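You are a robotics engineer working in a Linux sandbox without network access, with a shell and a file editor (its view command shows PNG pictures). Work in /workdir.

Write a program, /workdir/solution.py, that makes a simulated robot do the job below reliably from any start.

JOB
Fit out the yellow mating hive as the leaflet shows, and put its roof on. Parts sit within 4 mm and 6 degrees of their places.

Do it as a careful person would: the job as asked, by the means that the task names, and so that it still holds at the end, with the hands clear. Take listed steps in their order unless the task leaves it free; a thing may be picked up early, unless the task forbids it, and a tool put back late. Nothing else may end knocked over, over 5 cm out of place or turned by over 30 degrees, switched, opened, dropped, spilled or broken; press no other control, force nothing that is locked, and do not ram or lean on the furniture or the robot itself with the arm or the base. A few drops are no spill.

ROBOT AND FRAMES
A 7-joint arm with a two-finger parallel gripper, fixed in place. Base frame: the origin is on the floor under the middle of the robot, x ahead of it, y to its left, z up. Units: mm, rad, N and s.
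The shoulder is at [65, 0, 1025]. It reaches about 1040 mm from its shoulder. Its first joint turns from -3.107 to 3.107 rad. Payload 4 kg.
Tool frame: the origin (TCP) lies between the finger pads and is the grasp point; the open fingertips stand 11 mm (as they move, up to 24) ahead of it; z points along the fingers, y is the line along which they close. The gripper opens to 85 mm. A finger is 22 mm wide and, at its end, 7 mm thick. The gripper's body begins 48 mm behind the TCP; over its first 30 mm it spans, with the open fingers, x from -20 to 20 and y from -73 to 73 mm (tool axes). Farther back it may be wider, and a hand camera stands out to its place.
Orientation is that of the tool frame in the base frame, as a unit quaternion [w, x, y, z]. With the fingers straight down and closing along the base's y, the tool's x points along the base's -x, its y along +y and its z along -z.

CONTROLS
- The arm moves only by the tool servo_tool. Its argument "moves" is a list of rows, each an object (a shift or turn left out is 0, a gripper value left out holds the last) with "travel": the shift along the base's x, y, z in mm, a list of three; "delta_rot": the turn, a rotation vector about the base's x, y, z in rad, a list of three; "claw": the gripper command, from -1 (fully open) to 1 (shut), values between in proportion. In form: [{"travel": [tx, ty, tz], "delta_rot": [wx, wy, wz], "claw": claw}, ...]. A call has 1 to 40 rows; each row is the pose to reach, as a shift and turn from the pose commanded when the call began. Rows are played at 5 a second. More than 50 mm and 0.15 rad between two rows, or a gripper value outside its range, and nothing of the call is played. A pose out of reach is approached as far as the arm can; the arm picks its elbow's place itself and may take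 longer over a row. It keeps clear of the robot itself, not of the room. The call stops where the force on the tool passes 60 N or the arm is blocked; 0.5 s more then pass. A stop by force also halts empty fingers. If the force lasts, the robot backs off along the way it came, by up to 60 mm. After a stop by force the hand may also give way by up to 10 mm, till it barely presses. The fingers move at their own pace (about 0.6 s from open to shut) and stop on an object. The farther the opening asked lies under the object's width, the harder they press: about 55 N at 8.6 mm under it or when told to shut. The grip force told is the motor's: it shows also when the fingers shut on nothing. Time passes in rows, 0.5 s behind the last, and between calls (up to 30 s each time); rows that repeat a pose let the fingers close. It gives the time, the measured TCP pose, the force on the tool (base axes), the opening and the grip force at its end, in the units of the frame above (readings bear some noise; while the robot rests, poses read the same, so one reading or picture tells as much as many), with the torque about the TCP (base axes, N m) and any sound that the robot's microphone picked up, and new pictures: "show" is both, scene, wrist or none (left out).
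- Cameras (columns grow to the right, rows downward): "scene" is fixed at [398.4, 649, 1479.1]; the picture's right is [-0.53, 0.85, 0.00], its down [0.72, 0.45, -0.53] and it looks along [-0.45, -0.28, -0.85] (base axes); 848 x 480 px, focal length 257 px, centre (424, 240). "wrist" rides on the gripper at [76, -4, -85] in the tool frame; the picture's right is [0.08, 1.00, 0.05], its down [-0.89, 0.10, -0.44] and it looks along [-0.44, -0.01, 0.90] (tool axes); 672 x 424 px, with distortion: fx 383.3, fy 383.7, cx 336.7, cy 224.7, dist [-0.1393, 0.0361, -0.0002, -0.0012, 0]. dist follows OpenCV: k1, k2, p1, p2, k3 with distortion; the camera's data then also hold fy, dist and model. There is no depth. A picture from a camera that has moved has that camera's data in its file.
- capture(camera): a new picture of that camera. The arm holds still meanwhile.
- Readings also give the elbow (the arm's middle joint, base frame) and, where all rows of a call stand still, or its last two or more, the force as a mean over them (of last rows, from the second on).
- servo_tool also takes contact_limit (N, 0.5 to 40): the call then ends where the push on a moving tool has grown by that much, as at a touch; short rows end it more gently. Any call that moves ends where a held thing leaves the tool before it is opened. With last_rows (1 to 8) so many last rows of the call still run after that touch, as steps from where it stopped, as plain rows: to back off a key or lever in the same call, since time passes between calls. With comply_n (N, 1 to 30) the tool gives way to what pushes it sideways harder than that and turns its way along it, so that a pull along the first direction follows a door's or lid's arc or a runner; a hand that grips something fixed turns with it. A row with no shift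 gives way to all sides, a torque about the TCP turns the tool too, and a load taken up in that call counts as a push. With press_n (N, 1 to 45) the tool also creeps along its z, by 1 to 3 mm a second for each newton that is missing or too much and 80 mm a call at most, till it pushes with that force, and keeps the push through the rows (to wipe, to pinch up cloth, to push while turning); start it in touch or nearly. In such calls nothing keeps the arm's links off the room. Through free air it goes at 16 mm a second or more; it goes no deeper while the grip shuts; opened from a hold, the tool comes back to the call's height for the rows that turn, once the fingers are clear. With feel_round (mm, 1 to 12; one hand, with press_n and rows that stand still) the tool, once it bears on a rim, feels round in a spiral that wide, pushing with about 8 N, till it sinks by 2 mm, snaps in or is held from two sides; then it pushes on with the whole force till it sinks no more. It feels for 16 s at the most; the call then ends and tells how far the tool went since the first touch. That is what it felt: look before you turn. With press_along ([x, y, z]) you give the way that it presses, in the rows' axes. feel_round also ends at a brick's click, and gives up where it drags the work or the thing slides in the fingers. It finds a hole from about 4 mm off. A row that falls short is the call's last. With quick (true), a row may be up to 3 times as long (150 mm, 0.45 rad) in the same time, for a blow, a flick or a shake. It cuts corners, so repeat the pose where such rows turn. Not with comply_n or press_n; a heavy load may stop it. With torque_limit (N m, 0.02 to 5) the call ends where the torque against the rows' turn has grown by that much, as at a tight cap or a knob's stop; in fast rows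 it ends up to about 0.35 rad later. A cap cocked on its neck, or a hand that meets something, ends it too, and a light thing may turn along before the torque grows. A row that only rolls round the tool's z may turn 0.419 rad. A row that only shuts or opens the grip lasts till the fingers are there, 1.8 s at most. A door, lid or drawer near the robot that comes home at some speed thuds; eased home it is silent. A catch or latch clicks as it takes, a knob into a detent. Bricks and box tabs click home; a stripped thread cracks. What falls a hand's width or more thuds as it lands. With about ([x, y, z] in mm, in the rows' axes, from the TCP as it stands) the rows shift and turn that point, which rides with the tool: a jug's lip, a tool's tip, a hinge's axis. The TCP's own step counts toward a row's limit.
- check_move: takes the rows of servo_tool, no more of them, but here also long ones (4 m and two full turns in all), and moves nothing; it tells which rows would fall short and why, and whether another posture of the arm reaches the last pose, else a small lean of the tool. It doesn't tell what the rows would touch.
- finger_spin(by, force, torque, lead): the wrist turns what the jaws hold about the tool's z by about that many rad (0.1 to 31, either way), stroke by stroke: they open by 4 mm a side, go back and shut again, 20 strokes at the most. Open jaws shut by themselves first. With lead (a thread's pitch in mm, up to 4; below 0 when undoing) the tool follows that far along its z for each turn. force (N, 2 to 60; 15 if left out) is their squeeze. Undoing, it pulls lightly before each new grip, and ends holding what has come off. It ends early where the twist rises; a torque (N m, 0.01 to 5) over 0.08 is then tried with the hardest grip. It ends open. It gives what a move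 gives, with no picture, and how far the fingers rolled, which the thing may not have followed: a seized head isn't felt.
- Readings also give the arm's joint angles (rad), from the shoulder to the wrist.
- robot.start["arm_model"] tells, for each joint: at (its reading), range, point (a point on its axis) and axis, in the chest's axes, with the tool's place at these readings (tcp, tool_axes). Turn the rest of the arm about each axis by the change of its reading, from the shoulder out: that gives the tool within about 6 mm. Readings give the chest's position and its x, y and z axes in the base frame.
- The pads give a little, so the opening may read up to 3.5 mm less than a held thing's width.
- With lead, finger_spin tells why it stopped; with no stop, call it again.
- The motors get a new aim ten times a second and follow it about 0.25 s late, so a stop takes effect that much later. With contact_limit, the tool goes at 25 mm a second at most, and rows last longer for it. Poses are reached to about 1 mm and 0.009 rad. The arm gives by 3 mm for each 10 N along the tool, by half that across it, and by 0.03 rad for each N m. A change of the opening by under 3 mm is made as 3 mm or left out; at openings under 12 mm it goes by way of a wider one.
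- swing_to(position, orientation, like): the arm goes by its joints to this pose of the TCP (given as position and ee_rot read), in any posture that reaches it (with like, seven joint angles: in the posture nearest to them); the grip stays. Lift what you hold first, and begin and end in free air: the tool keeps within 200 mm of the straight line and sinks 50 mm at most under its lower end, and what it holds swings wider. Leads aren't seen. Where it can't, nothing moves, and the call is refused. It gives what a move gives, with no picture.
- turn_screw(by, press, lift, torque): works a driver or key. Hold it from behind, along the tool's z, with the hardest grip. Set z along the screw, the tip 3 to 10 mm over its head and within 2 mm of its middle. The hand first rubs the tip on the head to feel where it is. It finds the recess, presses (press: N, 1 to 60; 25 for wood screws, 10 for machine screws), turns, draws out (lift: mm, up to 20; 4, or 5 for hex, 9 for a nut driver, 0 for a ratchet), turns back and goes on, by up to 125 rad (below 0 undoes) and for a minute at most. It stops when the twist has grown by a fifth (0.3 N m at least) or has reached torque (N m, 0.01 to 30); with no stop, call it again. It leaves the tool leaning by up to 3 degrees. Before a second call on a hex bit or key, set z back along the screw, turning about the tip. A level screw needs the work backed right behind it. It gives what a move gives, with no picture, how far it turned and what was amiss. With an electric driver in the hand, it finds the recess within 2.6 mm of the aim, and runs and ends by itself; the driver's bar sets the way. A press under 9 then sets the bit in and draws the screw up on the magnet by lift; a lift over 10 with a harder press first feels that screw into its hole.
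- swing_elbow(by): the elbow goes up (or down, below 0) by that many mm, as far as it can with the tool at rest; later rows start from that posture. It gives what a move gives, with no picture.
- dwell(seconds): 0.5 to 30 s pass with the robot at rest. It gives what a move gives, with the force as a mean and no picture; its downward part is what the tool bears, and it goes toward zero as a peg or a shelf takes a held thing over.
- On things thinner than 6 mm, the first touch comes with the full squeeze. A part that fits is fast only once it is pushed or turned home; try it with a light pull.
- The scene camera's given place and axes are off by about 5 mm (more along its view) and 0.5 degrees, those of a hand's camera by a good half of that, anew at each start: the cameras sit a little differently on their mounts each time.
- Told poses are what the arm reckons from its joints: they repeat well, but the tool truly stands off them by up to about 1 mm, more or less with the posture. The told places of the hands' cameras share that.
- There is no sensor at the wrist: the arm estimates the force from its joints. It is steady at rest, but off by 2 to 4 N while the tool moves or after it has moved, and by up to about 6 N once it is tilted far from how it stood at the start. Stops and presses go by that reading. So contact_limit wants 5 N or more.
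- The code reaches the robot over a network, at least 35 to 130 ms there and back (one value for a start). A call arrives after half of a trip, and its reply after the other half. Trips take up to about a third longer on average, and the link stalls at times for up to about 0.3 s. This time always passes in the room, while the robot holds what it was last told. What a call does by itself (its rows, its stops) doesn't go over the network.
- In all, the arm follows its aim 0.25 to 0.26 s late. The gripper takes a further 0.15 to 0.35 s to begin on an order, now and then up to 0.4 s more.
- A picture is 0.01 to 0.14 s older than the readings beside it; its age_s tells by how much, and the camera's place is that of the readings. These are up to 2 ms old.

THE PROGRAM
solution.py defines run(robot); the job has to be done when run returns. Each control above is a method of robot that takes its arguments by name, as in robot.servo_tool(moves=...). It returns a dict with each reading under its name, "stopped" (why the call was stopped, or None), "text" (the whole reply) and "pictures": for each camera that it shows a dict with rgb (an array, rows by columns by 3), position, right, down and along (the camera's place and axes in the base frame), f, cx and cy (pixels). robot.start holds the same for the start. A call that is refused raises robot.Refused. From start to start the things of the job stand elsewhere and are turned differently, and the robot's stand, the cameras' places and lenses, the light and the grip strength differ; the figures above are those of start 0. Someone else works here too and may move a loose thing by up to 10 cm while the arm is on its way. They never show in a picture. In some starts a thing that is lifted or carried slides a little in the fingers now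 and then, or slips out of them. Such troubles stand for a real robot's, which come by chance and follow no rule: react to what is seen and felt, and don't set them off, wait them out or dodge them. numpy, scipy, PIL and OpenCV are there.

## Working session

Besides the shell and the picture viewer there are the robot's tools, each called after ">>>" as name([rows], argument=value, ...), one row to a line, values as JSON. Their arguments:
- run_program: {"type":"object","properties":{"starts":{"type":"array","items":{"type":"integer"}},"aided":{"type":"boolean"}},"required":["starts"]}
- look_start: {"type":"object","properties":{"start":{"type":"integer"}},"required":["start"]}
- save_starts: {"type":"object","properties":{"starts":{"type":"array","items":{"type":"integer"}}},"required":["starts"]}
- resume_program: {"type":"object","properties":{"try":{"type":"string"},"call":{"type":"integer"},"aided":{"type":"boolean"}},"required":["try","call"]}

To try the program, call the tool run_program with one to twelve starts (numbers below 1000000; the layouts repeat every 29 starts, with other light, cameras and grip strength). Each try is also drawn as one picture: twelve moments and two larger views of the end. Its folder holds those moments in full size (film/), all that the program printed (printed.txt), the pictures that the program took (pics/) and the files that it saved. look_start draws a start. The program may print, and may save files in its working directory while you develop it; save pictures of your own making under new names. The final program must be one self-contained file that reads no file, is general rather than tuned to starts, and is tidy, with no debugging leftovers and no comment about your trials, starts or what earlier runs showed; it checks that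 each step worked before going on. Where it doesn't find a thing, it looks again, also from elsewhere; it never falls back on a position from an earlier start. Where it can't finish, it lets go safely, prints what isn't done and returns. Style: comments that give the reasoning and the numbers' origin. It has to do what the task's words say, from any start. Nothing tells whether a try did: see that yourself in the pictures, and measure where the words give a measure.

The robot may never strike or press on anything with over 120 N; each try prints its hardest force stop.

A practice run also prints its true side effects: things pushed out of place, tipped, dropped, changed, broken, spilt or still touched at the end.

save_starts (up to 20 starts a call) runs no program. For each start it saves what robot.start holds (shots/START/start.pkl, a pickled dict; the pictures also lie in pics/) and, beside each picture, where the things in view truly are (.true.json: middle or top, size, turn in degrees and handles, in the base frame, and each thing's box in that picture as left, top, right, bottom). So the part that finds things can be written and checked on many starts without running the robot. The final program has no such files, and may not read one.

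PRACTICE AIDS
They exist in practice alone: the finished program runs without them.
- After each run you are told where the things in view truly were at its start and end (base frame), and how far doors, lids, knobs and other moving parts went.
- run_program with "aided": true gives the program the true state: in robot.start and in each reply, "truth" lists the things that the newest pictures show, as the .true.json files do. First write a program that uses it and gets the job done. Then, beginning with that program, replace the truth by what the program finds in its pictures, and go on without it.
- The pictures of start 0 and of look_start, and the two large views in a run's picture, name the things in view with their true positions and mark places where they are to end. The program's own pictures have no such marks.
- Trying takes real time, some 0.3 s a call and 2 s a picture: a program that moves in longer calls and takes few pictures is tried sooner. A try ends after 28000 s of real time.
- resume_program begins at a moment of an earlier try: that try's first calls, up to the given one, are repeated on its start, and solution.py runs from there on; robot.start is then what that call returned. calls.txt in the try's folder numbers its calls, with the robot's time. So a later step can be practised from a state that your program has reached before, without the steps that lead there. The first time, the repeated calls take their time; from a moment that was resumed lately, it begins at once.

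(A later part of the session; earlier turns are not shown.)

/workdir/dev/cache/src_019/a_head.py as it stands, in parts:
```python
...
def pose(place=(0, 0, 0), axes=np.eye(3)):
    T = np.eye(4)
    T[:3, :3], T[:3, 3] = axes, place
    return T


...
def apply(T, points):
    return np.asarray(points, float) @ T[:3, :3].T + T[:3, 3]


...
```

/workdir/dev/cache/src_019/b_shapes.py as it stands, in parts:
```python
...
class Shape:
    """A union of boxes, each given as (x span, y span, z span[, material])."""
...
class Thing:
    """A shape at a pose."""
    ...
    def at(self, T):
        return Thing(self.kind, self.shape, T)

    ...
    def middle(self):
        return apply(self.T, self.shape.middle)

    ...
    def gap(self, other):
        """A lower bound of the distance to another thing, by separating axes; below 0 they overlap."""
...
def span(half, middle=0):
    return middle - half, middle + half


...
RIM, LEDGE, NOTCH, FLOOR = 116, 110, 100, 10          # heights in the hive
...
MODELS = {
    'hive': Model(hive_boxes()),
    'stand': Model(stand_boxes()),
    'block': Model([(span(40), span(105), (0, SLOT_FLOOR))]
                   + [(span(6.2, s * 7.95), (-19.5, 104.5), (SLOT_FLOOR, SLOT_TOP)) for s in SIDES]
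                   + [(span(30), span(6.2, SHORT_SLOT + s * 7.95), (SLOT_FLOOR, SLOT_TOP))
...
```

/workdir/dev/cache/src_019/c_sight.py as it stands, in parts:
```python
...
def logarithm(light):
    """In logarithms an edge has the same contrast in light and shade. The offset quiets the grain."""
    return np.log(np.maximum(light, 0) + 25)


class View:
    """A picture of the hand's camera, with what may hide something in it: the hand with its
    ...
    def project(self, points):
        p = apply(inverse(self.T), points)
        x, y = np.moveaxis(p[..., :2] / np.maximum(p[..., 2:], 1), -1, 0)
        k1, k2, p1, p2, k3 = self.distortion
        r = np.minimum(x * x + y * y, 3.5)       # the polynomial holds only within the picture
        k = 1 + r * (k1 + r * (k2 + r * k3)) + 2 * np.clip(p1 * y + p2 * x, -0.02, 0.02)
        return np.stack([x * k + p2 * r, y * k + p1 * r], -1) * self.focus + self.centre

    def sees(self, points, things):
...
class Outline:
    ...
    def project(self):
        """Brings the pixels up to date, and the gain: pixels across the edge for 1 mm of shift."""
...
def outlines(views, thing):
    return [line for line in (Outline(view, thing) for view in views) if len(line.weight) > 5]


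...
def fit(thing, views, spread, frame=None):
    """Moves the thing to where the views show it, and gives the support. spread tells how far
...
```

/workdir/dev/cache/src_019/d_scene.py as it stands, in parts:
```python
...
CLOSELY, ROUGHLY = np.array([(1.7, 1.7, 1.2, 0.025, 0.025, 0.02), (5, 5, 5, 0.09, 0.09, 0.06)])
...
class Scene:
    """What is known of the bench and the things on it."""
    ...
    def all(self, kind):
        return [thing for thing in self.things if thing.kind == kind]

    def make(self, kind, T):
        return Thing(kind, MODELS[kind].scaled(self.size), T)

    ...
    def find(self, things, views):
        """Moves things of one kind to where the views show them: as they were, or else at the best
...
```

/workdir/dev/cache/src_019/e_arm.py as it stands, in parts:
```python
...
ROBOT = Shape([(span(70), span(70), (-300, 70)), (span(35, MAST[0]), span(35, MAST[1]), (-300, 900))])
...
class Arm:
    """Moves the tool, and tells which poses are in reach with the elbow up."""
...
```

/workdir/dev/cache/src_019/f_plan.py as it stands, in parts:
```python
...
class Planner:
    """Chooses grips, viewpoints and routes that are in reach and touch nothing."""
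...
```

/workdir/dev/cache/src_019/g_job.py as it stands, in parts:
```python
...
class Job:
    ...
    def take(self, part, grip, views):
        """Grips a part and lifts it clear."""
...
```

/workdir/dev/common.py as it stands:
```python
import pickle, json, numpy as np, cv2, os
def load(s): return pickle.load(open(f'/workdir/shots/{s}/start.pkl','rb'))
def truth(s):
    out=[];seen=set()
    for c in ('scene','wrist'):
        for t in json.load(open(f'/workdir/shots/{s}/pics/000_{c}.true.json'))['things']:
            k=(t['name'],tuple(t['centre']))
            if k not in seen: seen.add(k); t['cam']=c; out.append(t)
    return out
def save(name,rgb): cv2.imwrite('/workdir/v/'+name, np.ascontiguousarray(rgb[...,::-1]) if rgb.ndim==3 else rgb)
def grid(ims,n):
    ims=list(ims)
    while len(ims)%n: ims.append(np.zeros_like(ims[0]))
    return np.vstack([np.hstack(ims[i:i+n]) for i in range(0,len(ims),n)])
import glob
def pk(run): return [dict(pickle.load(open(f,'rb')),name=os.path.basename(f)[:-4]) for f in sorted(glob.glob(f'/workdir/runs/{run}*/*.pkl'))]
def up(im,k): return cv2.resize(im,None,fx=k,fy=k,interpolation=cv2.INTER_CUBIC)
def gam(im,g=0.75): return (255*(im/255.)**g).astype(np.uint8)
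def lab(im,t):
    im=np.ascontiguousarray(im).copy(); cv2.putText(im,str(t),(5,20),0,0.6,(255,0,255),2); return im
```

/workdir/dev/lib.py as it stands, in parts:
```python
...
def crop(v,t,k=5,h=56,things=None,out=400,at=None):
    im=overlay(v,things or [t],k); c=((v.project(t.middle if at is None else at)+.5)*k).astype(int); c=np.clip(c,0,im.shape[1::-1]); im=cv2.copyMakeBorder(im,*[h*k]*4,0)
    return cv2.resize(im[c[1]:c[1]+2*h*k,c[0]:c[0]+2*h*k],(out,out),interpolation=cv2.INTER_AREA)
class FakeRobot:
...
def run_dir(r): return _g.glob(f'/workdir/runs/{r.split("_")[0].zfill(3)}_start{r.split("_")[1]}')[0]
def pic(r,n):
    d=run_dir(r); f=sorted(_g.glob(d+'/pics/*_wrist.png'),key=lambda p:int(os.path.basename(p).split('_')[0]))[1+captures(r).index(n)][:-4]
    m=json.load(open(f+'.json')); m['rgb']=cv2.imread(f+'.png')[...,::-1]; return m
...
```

>>> run_program(starts=[1,2,3,4,5,6,7,8,9,10,11], aided=true)

```text
start 1: the program ran to its end; ended at 307 s after 129 calls; force stops 0; side effects: none; picture: runs/024_start1/film.png
truly, at the start (base frame, mm): hive body middle [510.0, 257.0, 796.0], turned 123.0 degrees; wax frame middle [291.0, 443.0, 804.0], turned 119.0 degrees; wax frame middle [318.0, 395.0, 804.0], turned 119.0 degrees; wax frame middle [345.0, 347.0, 804.0], turned 119.0 degrees; queen excluder middle [365.0, 574.0, 792.0], turned -88.0 degrees; entrance slide middle [183.0, 483.0, 741.0], turned -157.0 degrees; fondant feeder middle [835.0, -249.0, 784.0], turned 155.0 degrees; crown board middle [589.0, -74.0, 747.0], turned -59.0 degrees; hive roof middle [780.0, 34.0, 764.0], turned 20.0 degrees; frame stand middle [318.0, 395.0, 790.0], turned -61.0 degrees; mating hive leaflet middle [753.0, 445.0, 879.0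], turned -62.0 degrees
truly, at the end (base frame, mm): hive body middle [509.0, 258.0, 796.0], turned 123.0 degrees; wax frame middle [291.0, 443.0, 804.0], turned 119.0 degrees; wax frame middle [491.0, 260.0, 860.0], turned 125.0 degrees; wax frame middle [345.0, 347.0, 804.0], turned 119.0 degrees; queen excluder middle [409.0, 493.0, 747.0], turned 167.0 degrees; entrance slide middle [183.0, 483.0, 741.0], turned -157.0 degrees; fondant feeder middle [874.0, -283.0, 767.0], turned -174.0 degrees; crown board middle [566.0, 102.0, 818.0], turned -57.0 degrees; hive roof middle [780.0, 34.0, 764.0], turned 20.0 degrees; mating hive leaflet middle [753.0, 445.0, 879.0], turned -62.0 degrees

start 2: the program ran to its end; ended at 274 s after 128 calls; force stops 0; side effects: none; picture: runs/024_start2/film.png
truly, at the start (base frame, mm): hive body middle [300.0, 349.0, 798.0], turned 40.0 degrees; wax frame middle [135.0, 539.0, 805.0], turned 126.0 degrees; wax frame middle [166.0, 495.0, 805.0], turned 126.0 degrees; wax frame middle [198.0, 452.0, 805.0], turned 126.0 degrees; queen excluder middle [116.0, 743.0, 794.0], turned -57.0 degrees; entrance slide middle [-37.0, 580.0, 744.0], turned -131.0 degrees; fondant feeder middle [640.0, -11.0, 786.0], turned -145.0 degrees; crown board middle [495.0, 151.0, 750.0], turned -72.0 degrees; hive roof middle [680.0, 297.0, 767.0], turned 139.0 degrees; frame stand middle [166.0, 495.0, 792.0], turned -54.0 degrees
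truly, at the end (base frame, mm): hive body middle [301.0, 349.0, 798.0], turned 40.0 degrees; wax frame middle [134.0, 539.0, 805.0], turned 126.0 degrees; wax frame middle [166.0, 495.0, 805.0], turned 126.0 degrees; wax frame middle [223.0, 421.0, 789.0], turned 119.0 degrees; queen excluder middle [114.0, 743.0, 794.0], turned -57.0 degrees; entrance slide middle [-37.0, 580.0, 744.0], turned -131.0 degrees; fondant feeder middle [685.0, 103.0, 786.0], turned 148.0 degrees; crown board middle [495.0, 151.0, 750.0], turned -72.0 degrees; hive roof middle [672.0, 290.0, 767.0], turned 139.0 degrees

start 3: the program ran to its end; ended at 285 s after 129 calls; force stops 0; side effects: none; picture: runs/024_start3/film.png
truly, at the start (base frame, mm): hive body middle [400.0, 400.0, 788.0], turned 38.0 degrees; wax frame middle [142.0, 567.0, 796.0], turned 128.0 degrees; wax frame middle [176.0, 524.0, 796.0], turned 128.0 degrees; wax frame middle [209.0, 482.0, 796.0], turned 128.0 degrees; queen excluder middle [90.0, 645.0, 785.0], turned -53.0 degrees; fondant feeder middle [771.0, -6.0, 777.0], turned 42.0 degrees; crown board middle [502.0, 94.0, 741.0], turned 125.0 degrees; hive roof middle [741.0, 298.0, 758.0], turned 38.0 degrees; frame stand middle [176.0, 524.0, 782.0], turned -52.0 degrees; slotted block middle [57.0, 621.0, 745.0], turned -53.0 degrees; mating hive leaflet middle [535.0, 689.0, 864.0], turned -36.0 degrees
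truly, at the end (base frame, mm): hive body middle [400.0, 401.0, 788.0], turned 39.0 degrees; wax frame middle [143.0, 567.0, 796.0], turned 128.0 degrees; wax frame middle [290.0, 469.0, 789.0], turned 150.0 degrees; wax frame middle [209.0, 482.0, 796.0], turned 128.0 degrees; queen excluder middle [371.0, 612.0, 733.0], turned 157.0 degrees; entrance slide middle [46.0, 721.0, 735.0], turned -43.0 degrees; fondant feeder middle [762.0, 47.0, 777.0], turned 40.0 degrees; crown board middle [490.0, 246.0, 741.0], turned 72.0 degrees; hive roof middle [741.0, 298.0, 758.0], turned 38.0 degrees; mating hive leaflet middle [535.0, 689.0, 864.0], turned -36.0 degrees

start 4: the program ran to its end; ended at 294 s after 126 calls; force stops 0; side effects: none; picture: runs/024_start4/film.png
truly, at the start (base frame, mm): hive body middle [592.0, 181.0, 793.0], turned -11.0 degrees; wax frame middle [426.0, 473.0, 801.0], turned 91.0 degrees; wax frame middle [427.0, 421.0, 801.0], turned 91.0 degrees; wax frame middle [428.0, 370.0, 801.0], turned 91.0 degrees; queen excluder middle [497.0, 615.0, 790.0], turned -63.0 degrees; entrance slide middle [614.0, 461.0, 742.0], turned -12.0 degrees; fondant feeder middle [540.0, -251.0, 782.0], turned 9.0 degrees; crown board middle [525.0, -79.0, 748.0], turned -80.0 degrees; hive roof middle [750.0, -119.0, 764.0], turned -57.0 degrees
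truly, at the end (base frame, mm): hive body middle [592.0, 181.0, 793.0], turned -11.0 degrees; wax frame middle [426.0, 455.0, 846.0], turned 75.0 degrees; wax frame middle [427.0, 421.0, 801.0], turned 90.0 degrees; wax frame middle [428.0, 369.0, 801.0], turned 91.0 degrees; queen excluder middle [566.0, 514.0, 740.0], turned -41.0 degrees; entrance slide middle [620.0, 452.0, 742.0], turned -15.0 degrees; fondant feeder middle [622.0, -212.0, 782.0], turned -28.0 degrees; crown board middle [546.0, -53.0, 748.0], turned -95.0 degrees; hive roof middle [750.0, -119.0, 764.0], turned -57.0 degrees

start 5: the program ran to its end; ended at 267 s after 127 calls; force stops 0; side effects: none; picture: runs/024_start5/film.png
truly, at the start (base frame, mm): hive body middle [438.0, 539.0, 795.0], turned 24.0 degrees; wax frame middle [100.0, 585.0, 803.0], turned 139.0 degrees; wax frame middle [141.0, 549.0, 803.0], turned 139.0 degrees; wax frame middle [182.0, 513.0, 803.0], turned 139.0 degrees; queen excluder middle [58.0, 722.0, 791.0], turned -48.0 degrees; entrance slide middle [276.0, 607.0, 741.0], turned -98.0 degrees; fondant feeder middle [724.0, 15.0, 783.0], turned 111.0 degrees; crown board middle [496.0, 202.0, 747.0], turned -41.0 degrees; hive roof middle [747.0, 246.0, 764.0], turned -41.0 degrees; frame stand middle [141.0, 549.0, 789.0], turned -41.0 degrees
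truly, at the end (base frame, mm): hive body middle [438.0, 539.0, 795.0], turned 24.0 degrees; wax frame middle [100.0, 585.0, 803.0], turned 139.0 degrees; wax frame middle [141.0, 549.0, 803.0], turned 139.0 degrees; wax frame middle [210.0, 471.0, 755.0], turned -28.0 degrees; queen excluder middle [61.0, 728.0, 791.0], turned -48.0 degrees; entrance slide middle [276.0, 607.0, 741.0], turned -98.0 degrees; fondant feeder middle [730.0, 66.0, 783.0], turned 120.0 degrees; crown board middle [496.0, 202.0, 747.0], turned -41.0 degrees; hive roof middle [725.0, 283.0, 764.0], turned -34.0 degrees

start 6: the program ran to its end; ended at 316 s after 135 calls; force stops 0; side effects: none; picture: runs/024_start6/film.png
truly, at the start (base frame, mm): hive body middle [373.0, 601.0, 804.0], turned 118.0 degrees; wax frame middle [154.0, 552.0, 811.0], turned 115.0 degrees; wax frame middle [176.0, 504.0, 811.0], turned 115.0 degrees; wax frame middle [199.0, 456.0, 811.0], turned 115.0 degrees; queen excluder middle [98.0, 813.0, 800.0], turned -42.0 degrees; entrance slide middle [258.0, 754.0, 751.0], turned -122.0 degrees; fondant feeder middle [605.0, 73.0, 792.0], turned 180.0 degrees; crown board middle [445.0, 204.0, 757.0], turned -50.0 degrees; hive roof middle [569.0, 415.0, 773.0], turned -135.0 degrees; frame stand middle [176.0, 504.0, 798.0], turned -65.0 degrees
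truly, at the end (base frame, mm): hive body middle [373.0, 601.0, 804.0], turned 118.0 degrees; wax frame middle [153.0, 554.0, 811.0], turned 115.0 degrees; wax frame middle [180.0, 495.0, 857.0], turned 111.0 degrees; wax frame middle [198.0, 456.0, 811.0], turned 115.0 degrees; queen excluder middle [351.0, 791.0, 749.0], turned -102.0 degrees; entrance slide middle [223.0, 743.0, 751.0], turned -145.0 degrees; fondant feeder middle [568.0, 25.0, 792.0], turned 169.0 degrees; crown board middle [465.0, 253.0, 757.0], turned -50.0 degrees; hive roof middle [570.0, 416.0, 773.0], turned -135.0 degrees

start 7: the program ran to its end; ended at 286 s after 130 calls; force stops 0; side effects: none; picture: runs/024_start7/film.png
truly, at the start (base frame, mm): hive body middle [519.0, 289.0, 795.0], turned 162.0 degrees; wax frame middle [295.0, 546.0, 802.0], turned 118.0 degrees; wax frame middle [319.0, 499.0, 802.0], turned 118.0 degrees; wax frame middle [344.0, 452.0, 802.0], turned 118.0 degrees; queen excluder middle [253.0, 630.0, 791.0], turned -54.0 degrees; entrance slide middle [171.0, 667.0, 742.0], turned 101.0 degrees; fondant feeder middle [641.0, -163.0, 783.0], turned -148.0 degrees; crown board middle [499.0, 33.0, 748.0], turned -67.0 degrees; hive roof middle [801.0, 65.0, 764.0], turned -1.0 degrees; frame stand middle [319.0, 499.0, 789.0], turned -62.0 degrees
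truly, at the end (base frame, mm): hive body middle [519.0, 289.0, 795.0], turned 162.0 degrees; wax frame middle [295.0, 545.0, 802.0], turned 118.0 degrees; wax frame middle [508.0, 274.0, 855.0], turned 173.0 degrees; wax frame middle [344.0, 452.0, 802.0], turned 118.0 degrees; queen excluder middle [252.0, 606.0, 765.0], turned -55.0 degrees; entrance slide middle [171.0, 667.0, 742.0], turned 101.0 degrees; fondant feeder middle [769.0, -95.0, 783.0], turned -26.0 degrees; crown board middle [471.0, 53.0, 748.0], turned -22.0 degrees; hive roof middle [801.0, 68.0, 764.0], turned -1.0 degrees; mating hive leaflet middle [729.0, 501.0, 870.0], turned -58.0 degrees

start 8: the program ran to its end; ended at 289 s after 127 calls; force stops 0; side effects: nuc feeder on the floor; nuc roof was dropped, not set down; nuc feeder was dropped, not set down; picture: runs/024_start8/film.png
truly, at the start (base frame, mm): hive body middle [489.0, 439.0, 800.0], turned 151.0 degrees; wax frame middle [254.0, 615.0, 807.0], turned 123.0 degrees; wax frame middle [282.0, 571.0, 807.0], turned 123.0 degrees; wax frame middle [310.0, 528.0, 807.0], turned 123.0 degrees; queen excluder middle [290.0, 742.0, 797.0], turned -64.0 degrees; entrance slide middle [150.0, 774.0, 749.0], turned -142.0 degrees; fondant feeder middle [733.0, -30.0, 789.0], turned -109.0 degrees; crown board middle [526.0, 99.0, 754.0], turned -58.0 degrees; hive roof middle [672.0, 214.0, 770.0], turned -73.0 degrees
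truly, at the end (base frame, mm): hive body middle [485.0, 446.0, 800.0], turned 152.0 degrees; wax frame middle [254.0, 615.0, 807.0], turned 123.0 degrees; wax frame middle [349.0, 575.0, 885.0], turned 124.0 degrees; wax frame middle [310.0, 528.0, 807.0], turned 123.0 degrees; queen excluder middle [430.0, 620.0, 747.0], turned 10.0 degrees; entrance slide middle [150.0, 774.0, 749.0], turned -142.0 degrees; fondant feeder middle [347.0, 14.0, 33.0], turned -119.0 degrees; crown board middle [526.0, 99.0, 754.0], turned -58.0 degrees; hive roof middle [591.0, 307.0, 824.0], turned -58.0 degrees; mating hive leaflet middle [806.0, 530.0, 869.0], turned -61.0 degrees

start 9: the program ran to its end; ended at 268 s after 125 calls; force stops 0; side effects: none; picture: runs/024_start9/film.png
truly, at the start (base frame, mm): hive body middle [532.0, 378.0, 803.0], turned -130.0 degrees; wax frame middle [288.0, 507.0, 811.0], turned 142.0 degrees; wax frame middle [328.0, 475.0, 811.0], turned 142.0 degrees; wax frame middle [369.0, 443.0, 811.0], turned 142.0 degrees; queen excluder middle [247.0, 669.0, 800.0], turned -48.0 degrees; entrance slide middle [327.0, 780.0, 752.0], turned 108.0 degrees; fondant feeder middle [722.0, -55.0, 792.0], turned -78.0 degrees; crown board middle [587.0, 142.0, 758.0], turned -67.0 degrees; hive roof middle [795.0, 155.0, 774.0], turned -53.0 degrees; frame stand middle [328.0, 475.0, 798.0], turned -38.0 degrees
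truly, at the end (base frame, mm): hive body middle [532.0, 379.0, 803.0], turned -130.0 degrees; wax frame middle [287.0, 506.0, 811.0], turned 142.0 degrees; wax frame middle [458.0, 660.0, 758.0], turned -69.0 degrees; wax frame middle [369.0, 443.0, 811.0], turned 142.0 degrees; queen excluder middle [337.0, 626.0, 754.0], turned 133.0 degrees; entrance slide middle [327.0, 780.0, 752.0], turned 108.0 degrees; fondant feeder middle [715.0, -13.0, 792.0], turned -66.0 degrees; crown board middle [569.0, 206.0, 758.0], turned 44.0 degrees; hive roof middle [795.0, 155.0, 774.0], turned -53.0 degrees; mating hive leaflet middle [773.0, 554.0, 893.0], turned -52.0 degrees

start 10: the program ran to its end; ended at 271 s after 129 calls; force stops 0; side effects: nuc feeder was dropped, not set down; nuc crown was dropped, not set down; nuc frame was dropped, not set down; picture: runs/024_start10/film.png
truly, at the start (base frame, mm): hive body middle [439.0, 344.0, 792.0], turned -58.0 degrees; wax frame middle [175.0, 434.0, 800.0], turned 119.0 degrees; wax frame middle [200.0, 388.0, 800.0], turned 119.0 degrees; wax frame middle [226.0, 341.0, 800.0], turned 119.0 degrees; queen excluder middle [162.0, 724.0, 788.0], turned -29.0 degrees; entrance slide middle [100.0, 575.0, 741.0], turned -11.0 degrees; fondant feeder middle [517.0, -176.0, 780.0], turned -106.0 degrees; crown board middle [475.0, 37.0, 745.0], turned -60.0 degrees; hive roof middle [711.0, 135.0, 761.0], turned 116.0 degrees; frame stand middle [200.0, 388.0, 786.0], turned -61.0 degrees; mating hive leaflet middle [650.0, 568.0, 879.0], turned -59.0 degrees
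truly, at the end (base frame, mm): hive body middle [439.0, 344.0, 792.0], turned -58.0 degrees; wax frame middle [175.0, 434.0, 800.0], turned 119.0 degrees; wax frame middle [306.0, 409.0, 792.0], turned 35.0 degrees; wax frame middle [225.0, 341.0, 800.0], turned 118.0 degrees; queen excluder middle [340.0, 708.0, 737.0], turned -10.0 degrees; entrance slide middle [100.0, 575.0, 741.0], turned -12.0 degrees; fondant feeder middle [531.0, -160.0, 780.0], turned -105.0 degrees; crown board middle [479.0, 51.0, 745.0], turned -68.0 degrees; hive roof middle [711.0, 135.0, 761.0], turned 116.0 degrees

start 11: the program ran to its end; ended at 265 s after 123 calls; force stops 0; side effects: none; picture: runs/024_start11/film.png
truly, at the start (base frame, mm): hive body middle [418.0, 238.0, 793.0], turned -58.0 degrees; wax frame middle [336.0, 535.0, 801.0], turned 149.0 degrees; wax frame middle [380.0, 508.0, 801.0], turned 149.0 degrees; wax frame middle [424.0, 481.0, 801.0], turned 149.0 degrees; queen excluder middle [255.0, 618.0, 790.0], turned -35.0 degrees; entrance slide middle [195.0, 707.0, 742.0], turned 164.0 degrees; fondant feeder middle [767.0, -41.0, 782.0], turned 108.0 degrees; crown board middle [636.0, 76.0, 748.0], turned -33.0 degrees; hive roof middle [598.0, 386.0, 764.0], turned -50.0 degrees; frame stand middle [380.0, 508.0, 788.0], turned -31.0 degrees
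truly, at the end (base frame, mm): hive body middle [415.0, 242.0, 793.0], turned -57.0 degrees; wax frame middle [336.0, 535.0, 801.0], turned 149.0 degrees; wax frame middle [380.0, 508.0, 801.0], turned 149.0 degrees; wax frame middle [406.0, 282.0, 801.0], turned 123.0 degrees; queen excluder middle [436.0, 475.0, 762.0], turned -26.0 degrees; entrance slide middle [195.0, 707.0, 742.0], turned 164.0 degrees; fondant feeder middle [574.0, 138.0, 787.0], turned -163.0 degrees; crown board middle [644.0, 72.0, 748.0], turned -33.0 degrees; hive roof middle [583.0, 377.0, 764.0], turned -68.0 degrees; mating hive leaflet middle [741.0, 533.0, 879.0], turned -52.0 degrees; frame stand middle [380.0, 508.0, 788.0], turned -31.0 degrees
```

```bash
cd /workdir && export OMP_NUM_THREADS=1 && cat >> dev/lib.py <<'P'
LEAF=Shape([(span(245), (0.72 * z - 10, 215), (z, z + 29)) for z in range(0, 290, 29)])
def scene_of(st):
    S=Scene(); S.table,S.size,S.mount_error,S.bench=st['table'],st['size'],st['mount_error'],st['bench']
    for kind,T,held,found in st['things']:
        t=S.make(kind,T) if kind in MODELS else Thing(kind,globals().get('LEAFLET',LEAF) if kind=='leaflet' else ROBOT,T); t.found,t.holder=found,held or None; S.things.append(t)
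    for t in S.things:
        if t.holder: t.holder=S.all('hive')[0]
    return S
def views_of(r,L,S):
    V=[]
    for n,meta,T,hands in L:
        p=dict(meta,rgb=pic(r,n)['rgb']); v=View(p,[Thing('hand',Shape([list(zip(a,b)) for a,b in zip(lo,hi)]),H) for lo,hi,H in hands],S.things); v.T=T; v.rgb=p['rgb']; V.append(v)
    return V
def seeks(r): return pickle.load(open(run_dir(r)+'/seeks.pickle','rb'))
def load_seek(r,i):
    f=seeks(r)[i]; S=scene_of(f); return f,S,S.things[f['index']],views_of(r,f['views'],S)
def planner_of(r,f,S): return Planner(Arm(FakeRobot(pickle.load(open(run_dir(r)+'/start.pickle','rb')))),S,f['mount'])
DROPRUNS=['23_0']+['24_%d'%i for i in range(1,12)]
P
cd dev && python - <<'P'
from lib import *
cols={}
for r in DROPRUNS:
    for i in range(len(seeks(r))):
        f,S,t,V=load_seek(r,i); o=max(f['truth'], key=lambda o: min([999] + [np.linalg.norm(u.middle - o['centre']) for u in S.all(t.kind) if u is not t]), default=None)
        c=np.array(o['centre']) if o else t.middle
        v=max(V,key=lambda v: v.sees(c+np.random.default_rng(0).normal(size=(40,3))*25,v.hand+[u for u in S.things if u is not t]).sum())
        cols.setdefault(t.kind[:2].replace('ro','cr'),[]).append(lab(crop(v,t,1,130,[t.at(pose((0,0,9999)))],236,c),'%s:%d'%(r[3:],i)))
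save('a.png',grid(sum(cols.values(),[]),8))
P
```

```text
(no output)
```

View /workdir/v/a.png

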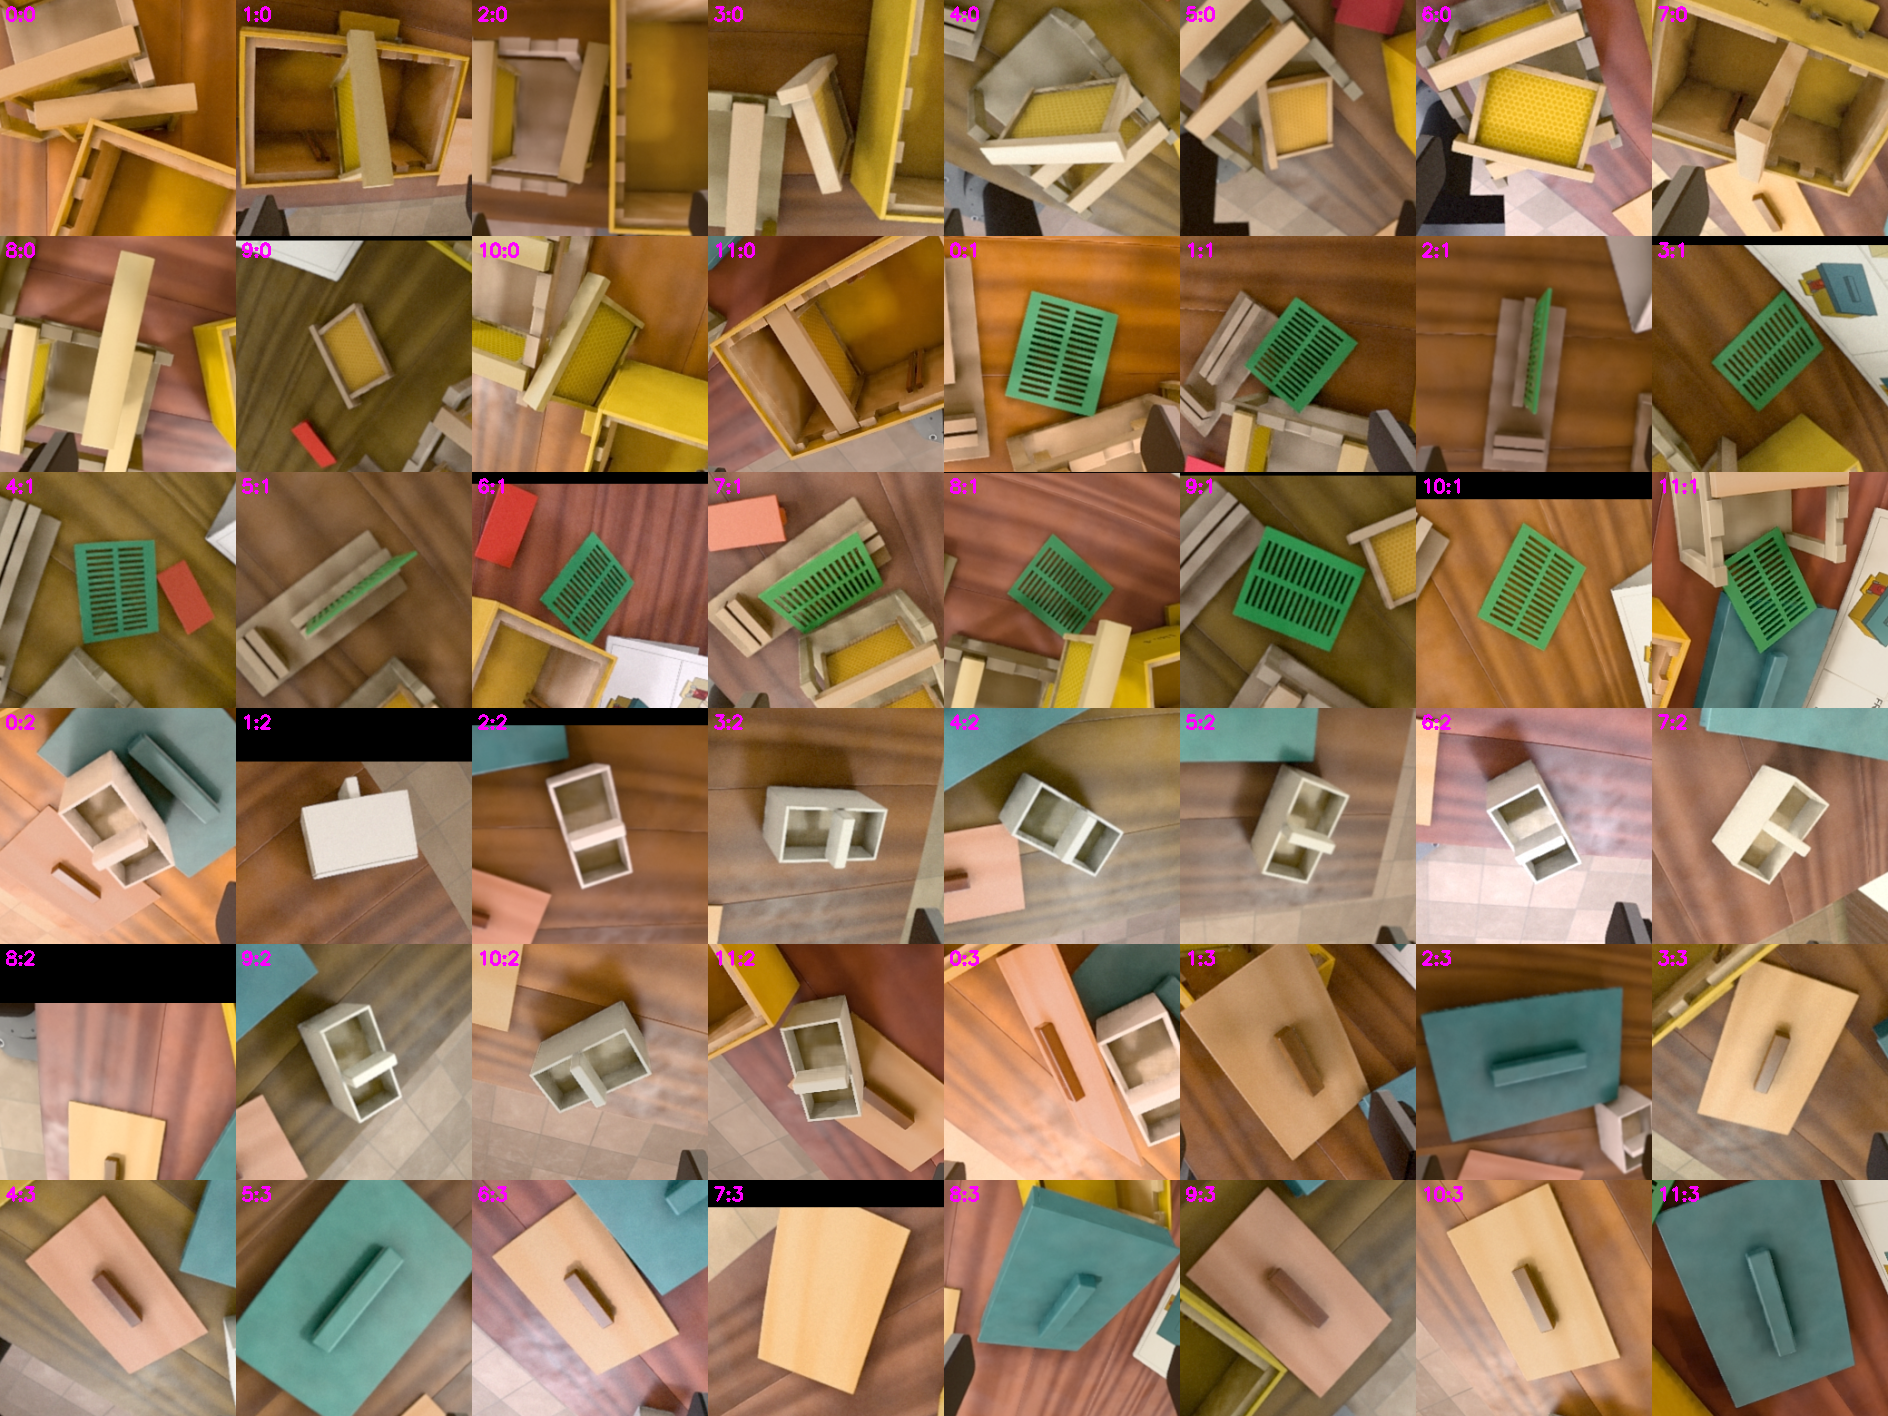

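```bash
cd /workdir/dev && export OMP_NUM_THREADS=1 && cat > f1.py <<'P'
from lib import *
import sys,time
BINS=12
def clues(view, known):
    colours = logarithm(view.image)
    gx, gy = (cv2.Sobel(colours, -1, axis, 1 - axis) / 8 for axis in (1, 0))
    edges = cv2.Canny(np.int16(1000 * gx), np.int16(1000 * gy), 25, 50, L2gradient=True)
    for thing in known:
        for line in outlines([view], thing) if thing.kind in MODELS else ():
            half = line.project().tangent * 3 * view.focus[0] / line.distance[:, None]
            cv2.polylines(edges, np.int32(np.stack([line.pixels - half, line.pixels + half], 1) + 0.5), False, 0, 3)
    doubled = cv2.GaussianBlur(np.dstack([(gy * gy - gx * gx).sum(2), -2 * (gx * gy).sum(2), (gx*gx+gy*gy).sum(2)]), (0, 0), 1.5)
    maps = []
    for angle in np.arange(BINS) * 2 * np.pi / BINS:
        along = doubled @ np.float32([np.cos(angle), np.sin(angle), -0.8]) > 0
        maps.append(cv2.distanceTransform(np.uint8(~(along & (edges > 0))), cv2.DIST_L2, 3))
    return np.array(maps)
if __name__=='__main__':
    ims=[]
    for a in sys.argv[1:]:
        r,i,k=a.split(':'); f,S,t,V=load_seek(r,int(i)); v=V[int(k)]; S.things.remove(t)
        m=clues(v,S.things).min(0)==0; im=gam(v.rgb); im[m]=(0,0,255); ims.append(im)
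    save('a.png',grid(ims,2))
P
python f1.py 23_0:0:0 24_3:0:1 24_5:0:2 24_11:0:3
```

```text
(no output)
```

View /workdir/v/a.png

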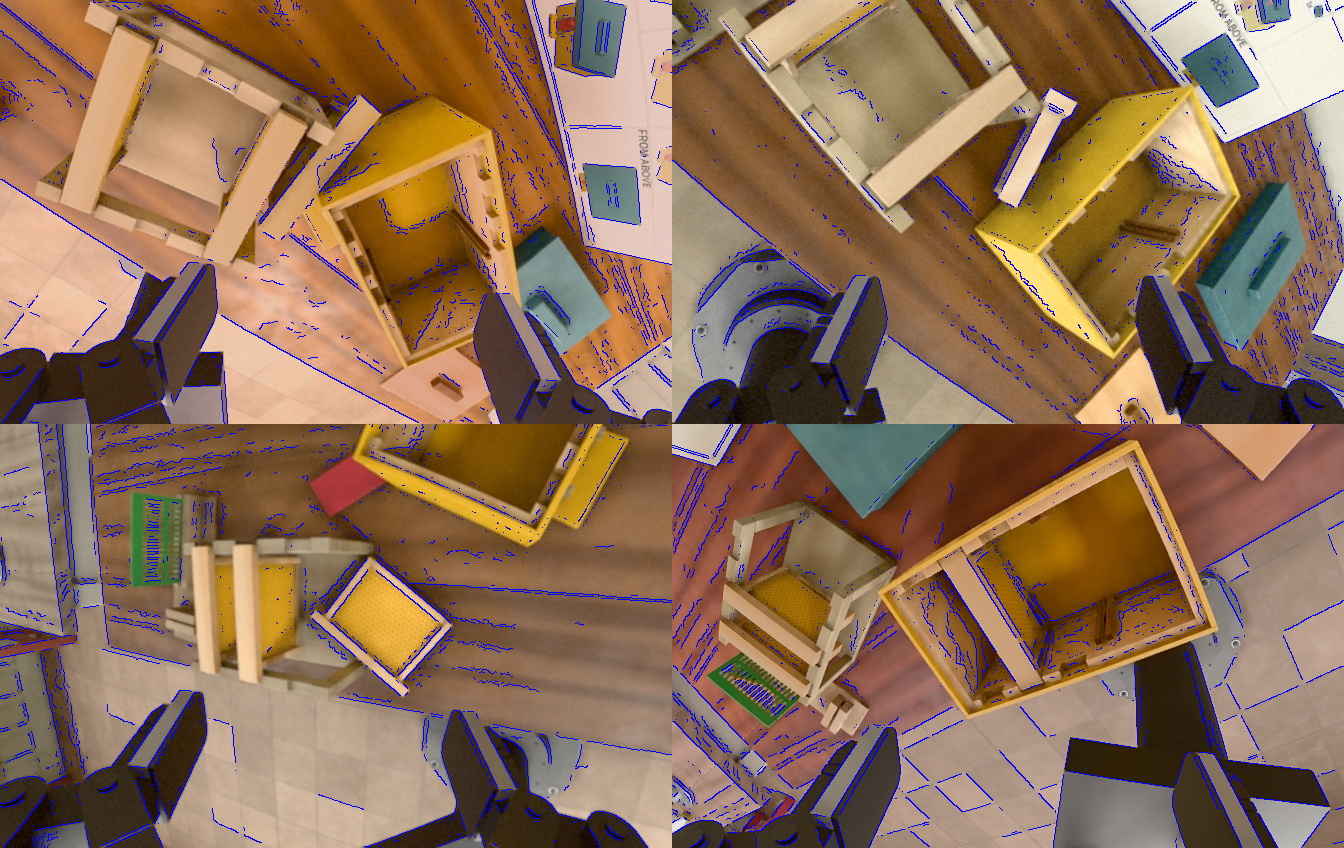

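```bash
cd /workdir/dev && export OMP_NUM_THREADS=1 && cat > f1.py <<'P'
from lib import *
import sys,time
LO,HI=[float(os.environ.get(k,d)) for k,d in (('LO',45),('HI',100))]; N=int(os.environ.get('N',100000))
class Clues:
    """The edges in a view that the known things do not account for."""
    def __init__(self, view, known, around):
        self.view, self.corner = view, around - (300, 300, 10)
        colours = logarithm(view.image)
        gx, gy = (cv2.Sobel(colours, -1, axis, 1 - axis) / 8 for axis in (1, 0))
        edges = cv2.Canny(np.int16(1000 * gx), np.int16(1000 * gy), LO, HI, L2gradient=True)
        for line in (line.project() for thing in known if thing.kind in MODELS for line in outlines([view], thing)):
            half = line.tangent * 3 * view.focus[0] / line.distance[:, None]
            cv2.polylines(edges, np.int32(np.stack([line.pixels - half, line.pixels + half], 1) + 0.5), False, 0, 3)
        doubled = cv2.GaussianBlur(np.stack([gy * gy - gx * gx, -2 * gx * gy, gx * gx + gy * gy], 3).sum(2), (0, 0), 1.5)
        self.distances = np.array([cv2.distanceTransform(np.uint8(edges * (doubled @ (np.cos(a), np.sin(a), -0.8)) <= 0), cv2.DIST_L2, 3)
                                   for a in np.arange(12) * np.pi / 6])
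        cells = self.corner + 10 * np.indices((61, 61, 26)).T
        self.open = np.array([view.sees(layer.reshape(-1, 3), view.hand + known) for layer in cells]).reshape(cells.shape[:3]).T

    def score(self, shape, some, poses, slack):
        view = self.view
        R, t = poses[:, :3, :3].transpose(0, 2, 1), poses[:, None, :3, 3]
        points = shape.points[some] @ R + t
        rays = (view.T[:3, 3] - t) @ poses[:, :3, :3] - shape.points[some]
        u, v = (np.einsum('npi,pi->np', rays, normal[some]) > 0 for normal in (shape.u, shape.v))
        pixels = view.project(points)
        along = view.project(points + shape.along[some] @ R) - pixels
        bins = np.int32(np.arctan2(along[..., 1], along[..., 0]) * 12 / np.pi + 12.5) % 12
        look = lambda table, *index: table.take(np.ravel_multi_index(index, table.shape, 'clip'))
        distance = look(self.distances, bins, *np.int32(pixels + 0.5).transpose(2, 0, 1)[::-1])
        seen = look(self.open, *np.int32((points - self.corner) / 10 + 0.5).transpose(2, 0, 1))
        scale = view.focus[0] / np.linalg.norm(rays[:, :1], axis=2)
        weight = seen * (0.5 * (u | v) + 0.5 * (u ^ v)) * np.hypot(along[..., 0], along[..., 1]) / scale
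        return (weight * (np.maximum(1 - (distance / (slack * scale)) ** 2, 0) - 0.25)).mean(1)

def hunt(S, thing, views, seed=0):
    known = [o for o in S.things if o is not thing and o.found]; shape = thing.shape
    around = np.append(thing.middle[:2], S.table); t0=time.time()
    clues = [Clues(v, known, around) for v in views]
    random = np.random.default_rng(seed)
    convex = np.flatnonzero(shape.convex)
    faces = Rotation.create_group('O')[random.integers(24, size=N) * (random.random(N) < 0.6)]
    R = (Rotation.from_rotvec(random.normal(size=(N, 3)) * random.random((N, 1)) * 0.7) * Rotation.from_rotvec(random.random((N, 1)) * 2 * np.pi * Z) * faces)
    P = around + random.normal(size=(N, 3)) * (100, 100, 0) * random.uniform(0.4, 1.2, (N, 1))
    P[:, 2] += np.maximum(random.uniform(-150, RIM, N), 0) - (R.as_matrix()[:, 2] @ (shape.corners - shape.middle).T).min(1)
    t1=time.time()
    for slack, keep, count in ((16, 1500, 32), (12, 600, 48), (9, 300, 64), (7, 150, 64), (5, 80, 96), (4, 40, 96), (3,20,128), (3, 8, 128)):
        T = np.tile(np.eye(4), (len(P), 1, 1)); T[:, :3, :3] = R.as_matrix(); T[:, :3, 3] = P - R.apply(shape.middle)
        some = convex[np.linspace(0, len(convex) - 1, count).astype(int)]
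        score = np.hstack([sum(c.score(shape, some, batch, slack) for c in clues) for batch in np.array_split(T, len(T) // 500 + 1)])
        score -= (T[:, 2, :3] @ shape.corners.T).min(1) + T[:, 2, 3] < S.table - slack
        order = np.argsort(-score)
        # one pose from each cell, so that rivals stay in the race
        cells = np.hstack([P / 25, 2 * abs(T[:, :3, :3]).reshape(-1, 9)])[order].astype(int)
        best = order[np.sort(np.unique(cells, axis=0, return_index=True)[1])[:keep]]
        pick = np.repeat(best, 20000 // keep if slack>6 else 8000//keep); noise = random.normal(size=(2, len(pick), 3)) * slack / 2 * (np.diff(pick, prepend=-1) == 0)[:, None]
        P, R = P[pick] + noise[0], Rotation.from_rotvec(noise[1] / shape.radius * 1.5) * R[pick]
    out = []; t2=time.time()
    for i in best:
        trial = thing.at(T[i]); r = [fit(trial, views, s) for s in (ROUGHLY, CLOSELY)][-1]
        sc = sum(c.score(shape, convex, trial.T[None], 2.5) for c in clues)[0]
        out.append((r, sc, score[i], min(trial.gap(o) for o in known if o.kind in MODELS), trial))
    return out,(t1-t0,t2-t1,time.time()-t2)
def truth_at(f,S,t): return max(f['truth'], key=lambda o: min([999] + [np.linalg.norm(u.middle - o['centre']) for u in S.all(t.kind) if u is not t]), default=None)
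if __name__=='__main__':
    for r in DROPRUNS[int(sys.argv[2])::2]:
        for i in eval(sys.argv[1]):
            f,S,t,V=load_seek(r,i); o=truth_at(f,S,t)
            out,ts=hunt(S,t,V); out.sort(key=lambda x:-x[1])
            print(r,i,t.kind[:5],'%.0f+%.0f+%.0f'%ts,o and o['tilt'],*['| %.2f %.2f(%.2f) g%.0f e%.0f t%.0f'%(a,sc,b,g,np.linalg.norm(u.middle-o['centre']) if o else -1,np.degrees(np.arccos(u.T[2,2]))) for a,sc,b,g,u in out[:3]],flush=True)
P
(python f1.py "[0]" 0 > o1 2>&1 &  python f1.py "[0]" 1 > o2 2>&1; wait; cat o1 o2)
```

```text
23_0 0 frame 2+6+1 7 | 0.68 0.33(0.34) g-2 e2 t6 | 0.77 0.32(0.25) g-3 e0 t7 | 0.77 0.32(0.27) g-3 e0 t7
24_2 0 frame 2+6+1 6 | 0.72 0.47(0.53) g1 e150 t1 | 0.59 0.45(0.51) g-2 e3 t6 | 0.58 0.45(0.44) g-3 e4 t6
24_4 0 frame 2+6+1 39 | 0.63 0.37(0.31) g-2 e1 t38 | 0.63 0.37(0.28) g-2 e1 t38 | 0.63 0.37(0.34) g-1 e1 t38
24_6 0 frame 2+6+1 72 | 0.73 0.44(0.43) g-1 e0 t72 | 0.72 0.44(0.24) g-1 e0 t71 | 0.72 0.43(0.42) g-1 e0 t71
24_8 0 frame 2+6+1 6 | 0.75 0.34(0.38) g-0 e1 t6 | 0.75 0.34(0.42) g-0 e1 t6 | 0.75 0.34(0.41) g-0 e1 t6
24_10 0 frame 2+6+1 43 | 0.83 0.40(0.43) g-3 e1 t42 | 0.83 0.40(0.30) g-3 e1 t42 | 0.83 0.39(0.48) g-3 e1 t42
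24_1 0 frame 2+6+1 35 | 0.66 0.28(0.18) g-0 e1 t35 | 0.67 0.28(0.21) g-0 e1 t35 | 0.66 0.28(0.19) g-0 e1 t35
24_3 0 frame 2+7+1 82 | 0.76 0.64(0.59) g0 e0 t81 | 0.76 0.64(0.47) g0 e0 t81 | 0.76 0.64(0.70) g0 e0 t81
24_5 0 frame 3+6+1 84 | 0.70 0.79(0.93) g2 e2 t84 | 0.70 0.77(0.61) g2 e2 t84 | 0.61 0.51(0.60) g1 e6 t84
24_7 0 frame 2+6+1 37 | 0.68 0.47(0.49) g-1 e1 t37 | 0.68 0.47(0.48) g-1 e1 t37 | 0.68 0.47(0.34) g-1 e1 t37
24_9 0 frame 2+6+1 88 | 0.56 0.38(0.42) g41 e7 t78 | 0.47 0.26(0.26) g62 e14 t56 | 0.40 0.26(0.31) g63 e18 t58
24_11 0 frame 2+6+1 0 | 0.70 0.41(0.41) g-0 e1 t0 | 0.70 0.41(0.49) g-0 e1 t0 | 0.70 0.41(0.46) g-0 e1 t0
```

```bash
cd /workdir/dev && export OMP_NUM_THREADS=1 && grep "find frame\|^   frame" ../runs/024_start2/log.txt; grep -c "find.*False" ../runs/024_*/log.txt | tr '\n' ' '; (python f1.py "[1,2,3]" 0 > o1 2>&1 &  python f1.py "[1,2,3]" 1 > o2 2>&1; wait; cat o1 o2 | sort -k2,2 | cut -d'|' -f1-3)
```

```text
  find frame True 0.74 [ 133.9  537.4  807.8] 0.59 [ 197.   450.   807.7] 0.62 [ 165.9  493.1  808.1]
  find frame False 0.15 [ 133.9  537.4  803.5] moved 0 0.64 [ 197.1  452.4  804.4] moved 3 0.60 [ 165.8  495.7  804.8] moved 3
   frame [ 133.9  537.4  803.5] 126 ERR -1.1,-1.6,-1.5/-0.1 tilt 0 
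   frame [ 197.1  452.4  804.4] 126 ERR -0.9,0.4,-0.6/-0.1 tilt 0 
   frame [ 165.8  495.7  804.8] 126 ERR -0.2,0.7,-0.2/-0.2 tilt 0 
../runs/024_start1/log.txt:0 ../runs/024_start10/log.txt:0 ../runs/024_start11/log.txt:0 ../runs/024_start2/log.txt:1 ../runs/024_start3/log.txt:0 ../runs/024_start4/log.txt:0 ../runs/024_start5/log.txt:0 ../runs/024_start6/log.txt:0 ../runs/024_start7/log.txt:0 ../runs/024_start8/log.txt:0 ../runs/024_start9/log.txt:0 23_0 1 exclu 2+6+1 87 | 0.81 1.25(1.32) g3 e2 t88 | 0.81 1.25(1.27) g3 e2 t88 
24_1 1 exclu 2+6+1 92 | 0.78 1.07(1.09) g1 e1 t92 | 0.78 1.07(0.61) g1 e1 t92 
24_10 1 exclu 2+7+1 90 | 0.78 1.42(0.77) g156 e1 t90 | 0.78 1.42(0.77) g156 e1 t90 
24_11 1 exclu 2+7+1 79 | 0.82 1.15(1.22) g0 e2 t79 | 0.82 1.15(0.93) g0 e2 t79 
24_2 1 exclu 2+6+1 0 | 0.43 0.44(0.58) g59 e2 t3 | 0.41 0.44(0.50) g59 e2 t3 
24_3 1 exclu 2+6+1 90 | 0.81 0.68(0.55) g47 e1 t89 | 0.81 0.63(0.65) g47 e2 t91 
24_4 1 exclu 2+6+1 90 | 0.80 1.15(1.20) g-4 e2 t90 | 0.80 1.14(0.61) g-4 e2 t90 
24_5 1 exclu 2+6+1 2 | 0.66 0.43(0.30) g-0 e1 t178 | 0.70 0.43(0.48) g-0 e1 t178 
24_6 1 exclu 2+7+1 90 | 0.79 0.88(0.90) g6 e1 t90 | 0.79 0.88(0.83) g6 e1 t90 
24_7 1 exclu 2+7+1 57 | 0.74 0.70(0.63) g-1 e2 t57 | 0.74 0.70(0.72) g-1 e2 t57 
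24_8 1 exclu 2+7+1 90 | 0.71 1.14(1.15) g23 e2 t90 | 0.71 1.13(1.21) g23 e2 t90 
24_9 1 exclu 2+7+1 91 | 0.73 1.23(0.83) g1 e2 t91 | 0.76 1.20(1.28) g1 e2 t89 
23_0 2 feede 2+6+1 0 | 0.68 0.93(0.37) g-0 e1 t0 | 0.68 0.93(0.39) g-0 e1 t0 
24_1 2 feede 2+6+1 90 | 0.60 0.74(0.48) g104 e22 t87 | 0.60 0.74(0.45) g104 e22 t87 
24_10 2 feede 2+7+1 0 | 0.72 1.23(1.29) g39 e1 t0 | 0.70 1.22(0.36) g39 e1 t0 
24_11 2 feede 2+7+1 0 | 0.78 1.17(1.24) g-8 e1 t0 | 0.78 1.17(0.95) g-8 e1 t0 
24_2 2 feede 2+7+1 0 | 0.71 0.88(0.57) g14 e0 t0 | 0.71 0.88(0.77) g14 e0 t0 
24_3 2 feede 2+6+1 0 | 0.76 1.19(1.26) g69 e1 t0 | 0.76 1.19(0.94) g69 e1 t0 
24_4 2 feede 2+6+1 5 | 0.73 1.12(1.17) g0 e1 t5 | 0.73 1.12(0.83) g0 e1 t5 
24_5 2 feede 2+6+1 0 | 0.66 1.01(1.10) g8 e2 t0 | 0.66 1.00(0.69) g8 e2 t0 
24_6 2 feede 2+7+1 0 | 0.74 1.15(0.46) g58 e1 t0 | 0.74 1.12(0.63) g58 e1 t0 
24_7 2 feede 2+7+1 0 | 0.70 0.92(0.54) g25 e1 t0 | 0.70 0.92(0.56) g25 e1 t0 
24_8 2 feede 3+6+1 90 | 0.10 0.13(0.23) g43 e918 t103 | 0.09 0.13(0.21) g42 e919 t103 
24_9 2 feede 2+6+1 0 | 0.71 1.16(1.27) g33 e0 t0 | 0.71 1.16(0.60) g33 e0 t0 
23_0 3 crown 2+6+0 57 | 0.09 13.05(28.65) g40 e237 t81 | 0.09 7.27(26.46) g64 e272 t96 
24_1 3 crown 2+6+1 44 | 0.21 0.51(12.71) g66 e250 t84 | 0.24 0.48(13.05) g47 e238 t106 
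24_10 3 crown 2+6+1 0 | 0.10 4.99(21.15) g96 e285 t89 | 0.12 4.78(19.30) g99 e290 t84 
24_11 3 roof 2+7+1 0 | 0.23 4.48(28.08) g48 e255 t99 | 0.21 1.48(29.01) g60 e262 t99 
24_2 3 roof 2+6+1 0 | 0.11 2.56(34.03) g94 e264 t93 | 0.15 1.09(33.62) g95 e263 t100 
24_3 3 crown 2+6+0 0 | 0.17 15.50(60.43) g88 e297 t73 | 0.19 12.54(62.28) g42 e298 t71 
24_4 3 crown 3+7+1 0 | 0.11 7.12(25.90) g158 e293 t99 | 0.09 5.75(22.71) g148 e290 t98 
24_5 3 roof 2+7+1 0 | 0.17 9.38(72.16) g130 e268 t71 | 0.17 5.03(38.25) g118 e259 t77 
24_6 3 crown 2+6+1 0 | 0.16 1.79(38.27) g64 e289 t66 | 0.17 1.39(41.37) g58 e296 t81 
24_7 3 crown 2+7+1 180 | 0.12 -0.09(17.49) g6 e317 t104 | 0.20 -0.52(12.96) g10 e308 t106 
24_8 3 roof 2+6+1 31 | 0.13 4.07(25.23) g7 e207 t88 | 0.14 3.83(26.04) g22 e209 t86 
24_9 3 crown 2+6+1 0 | 0.17 6.77(37.03) g66 e258 t96 | 0.24 3.08(32.68) g42 e255 t110 
```

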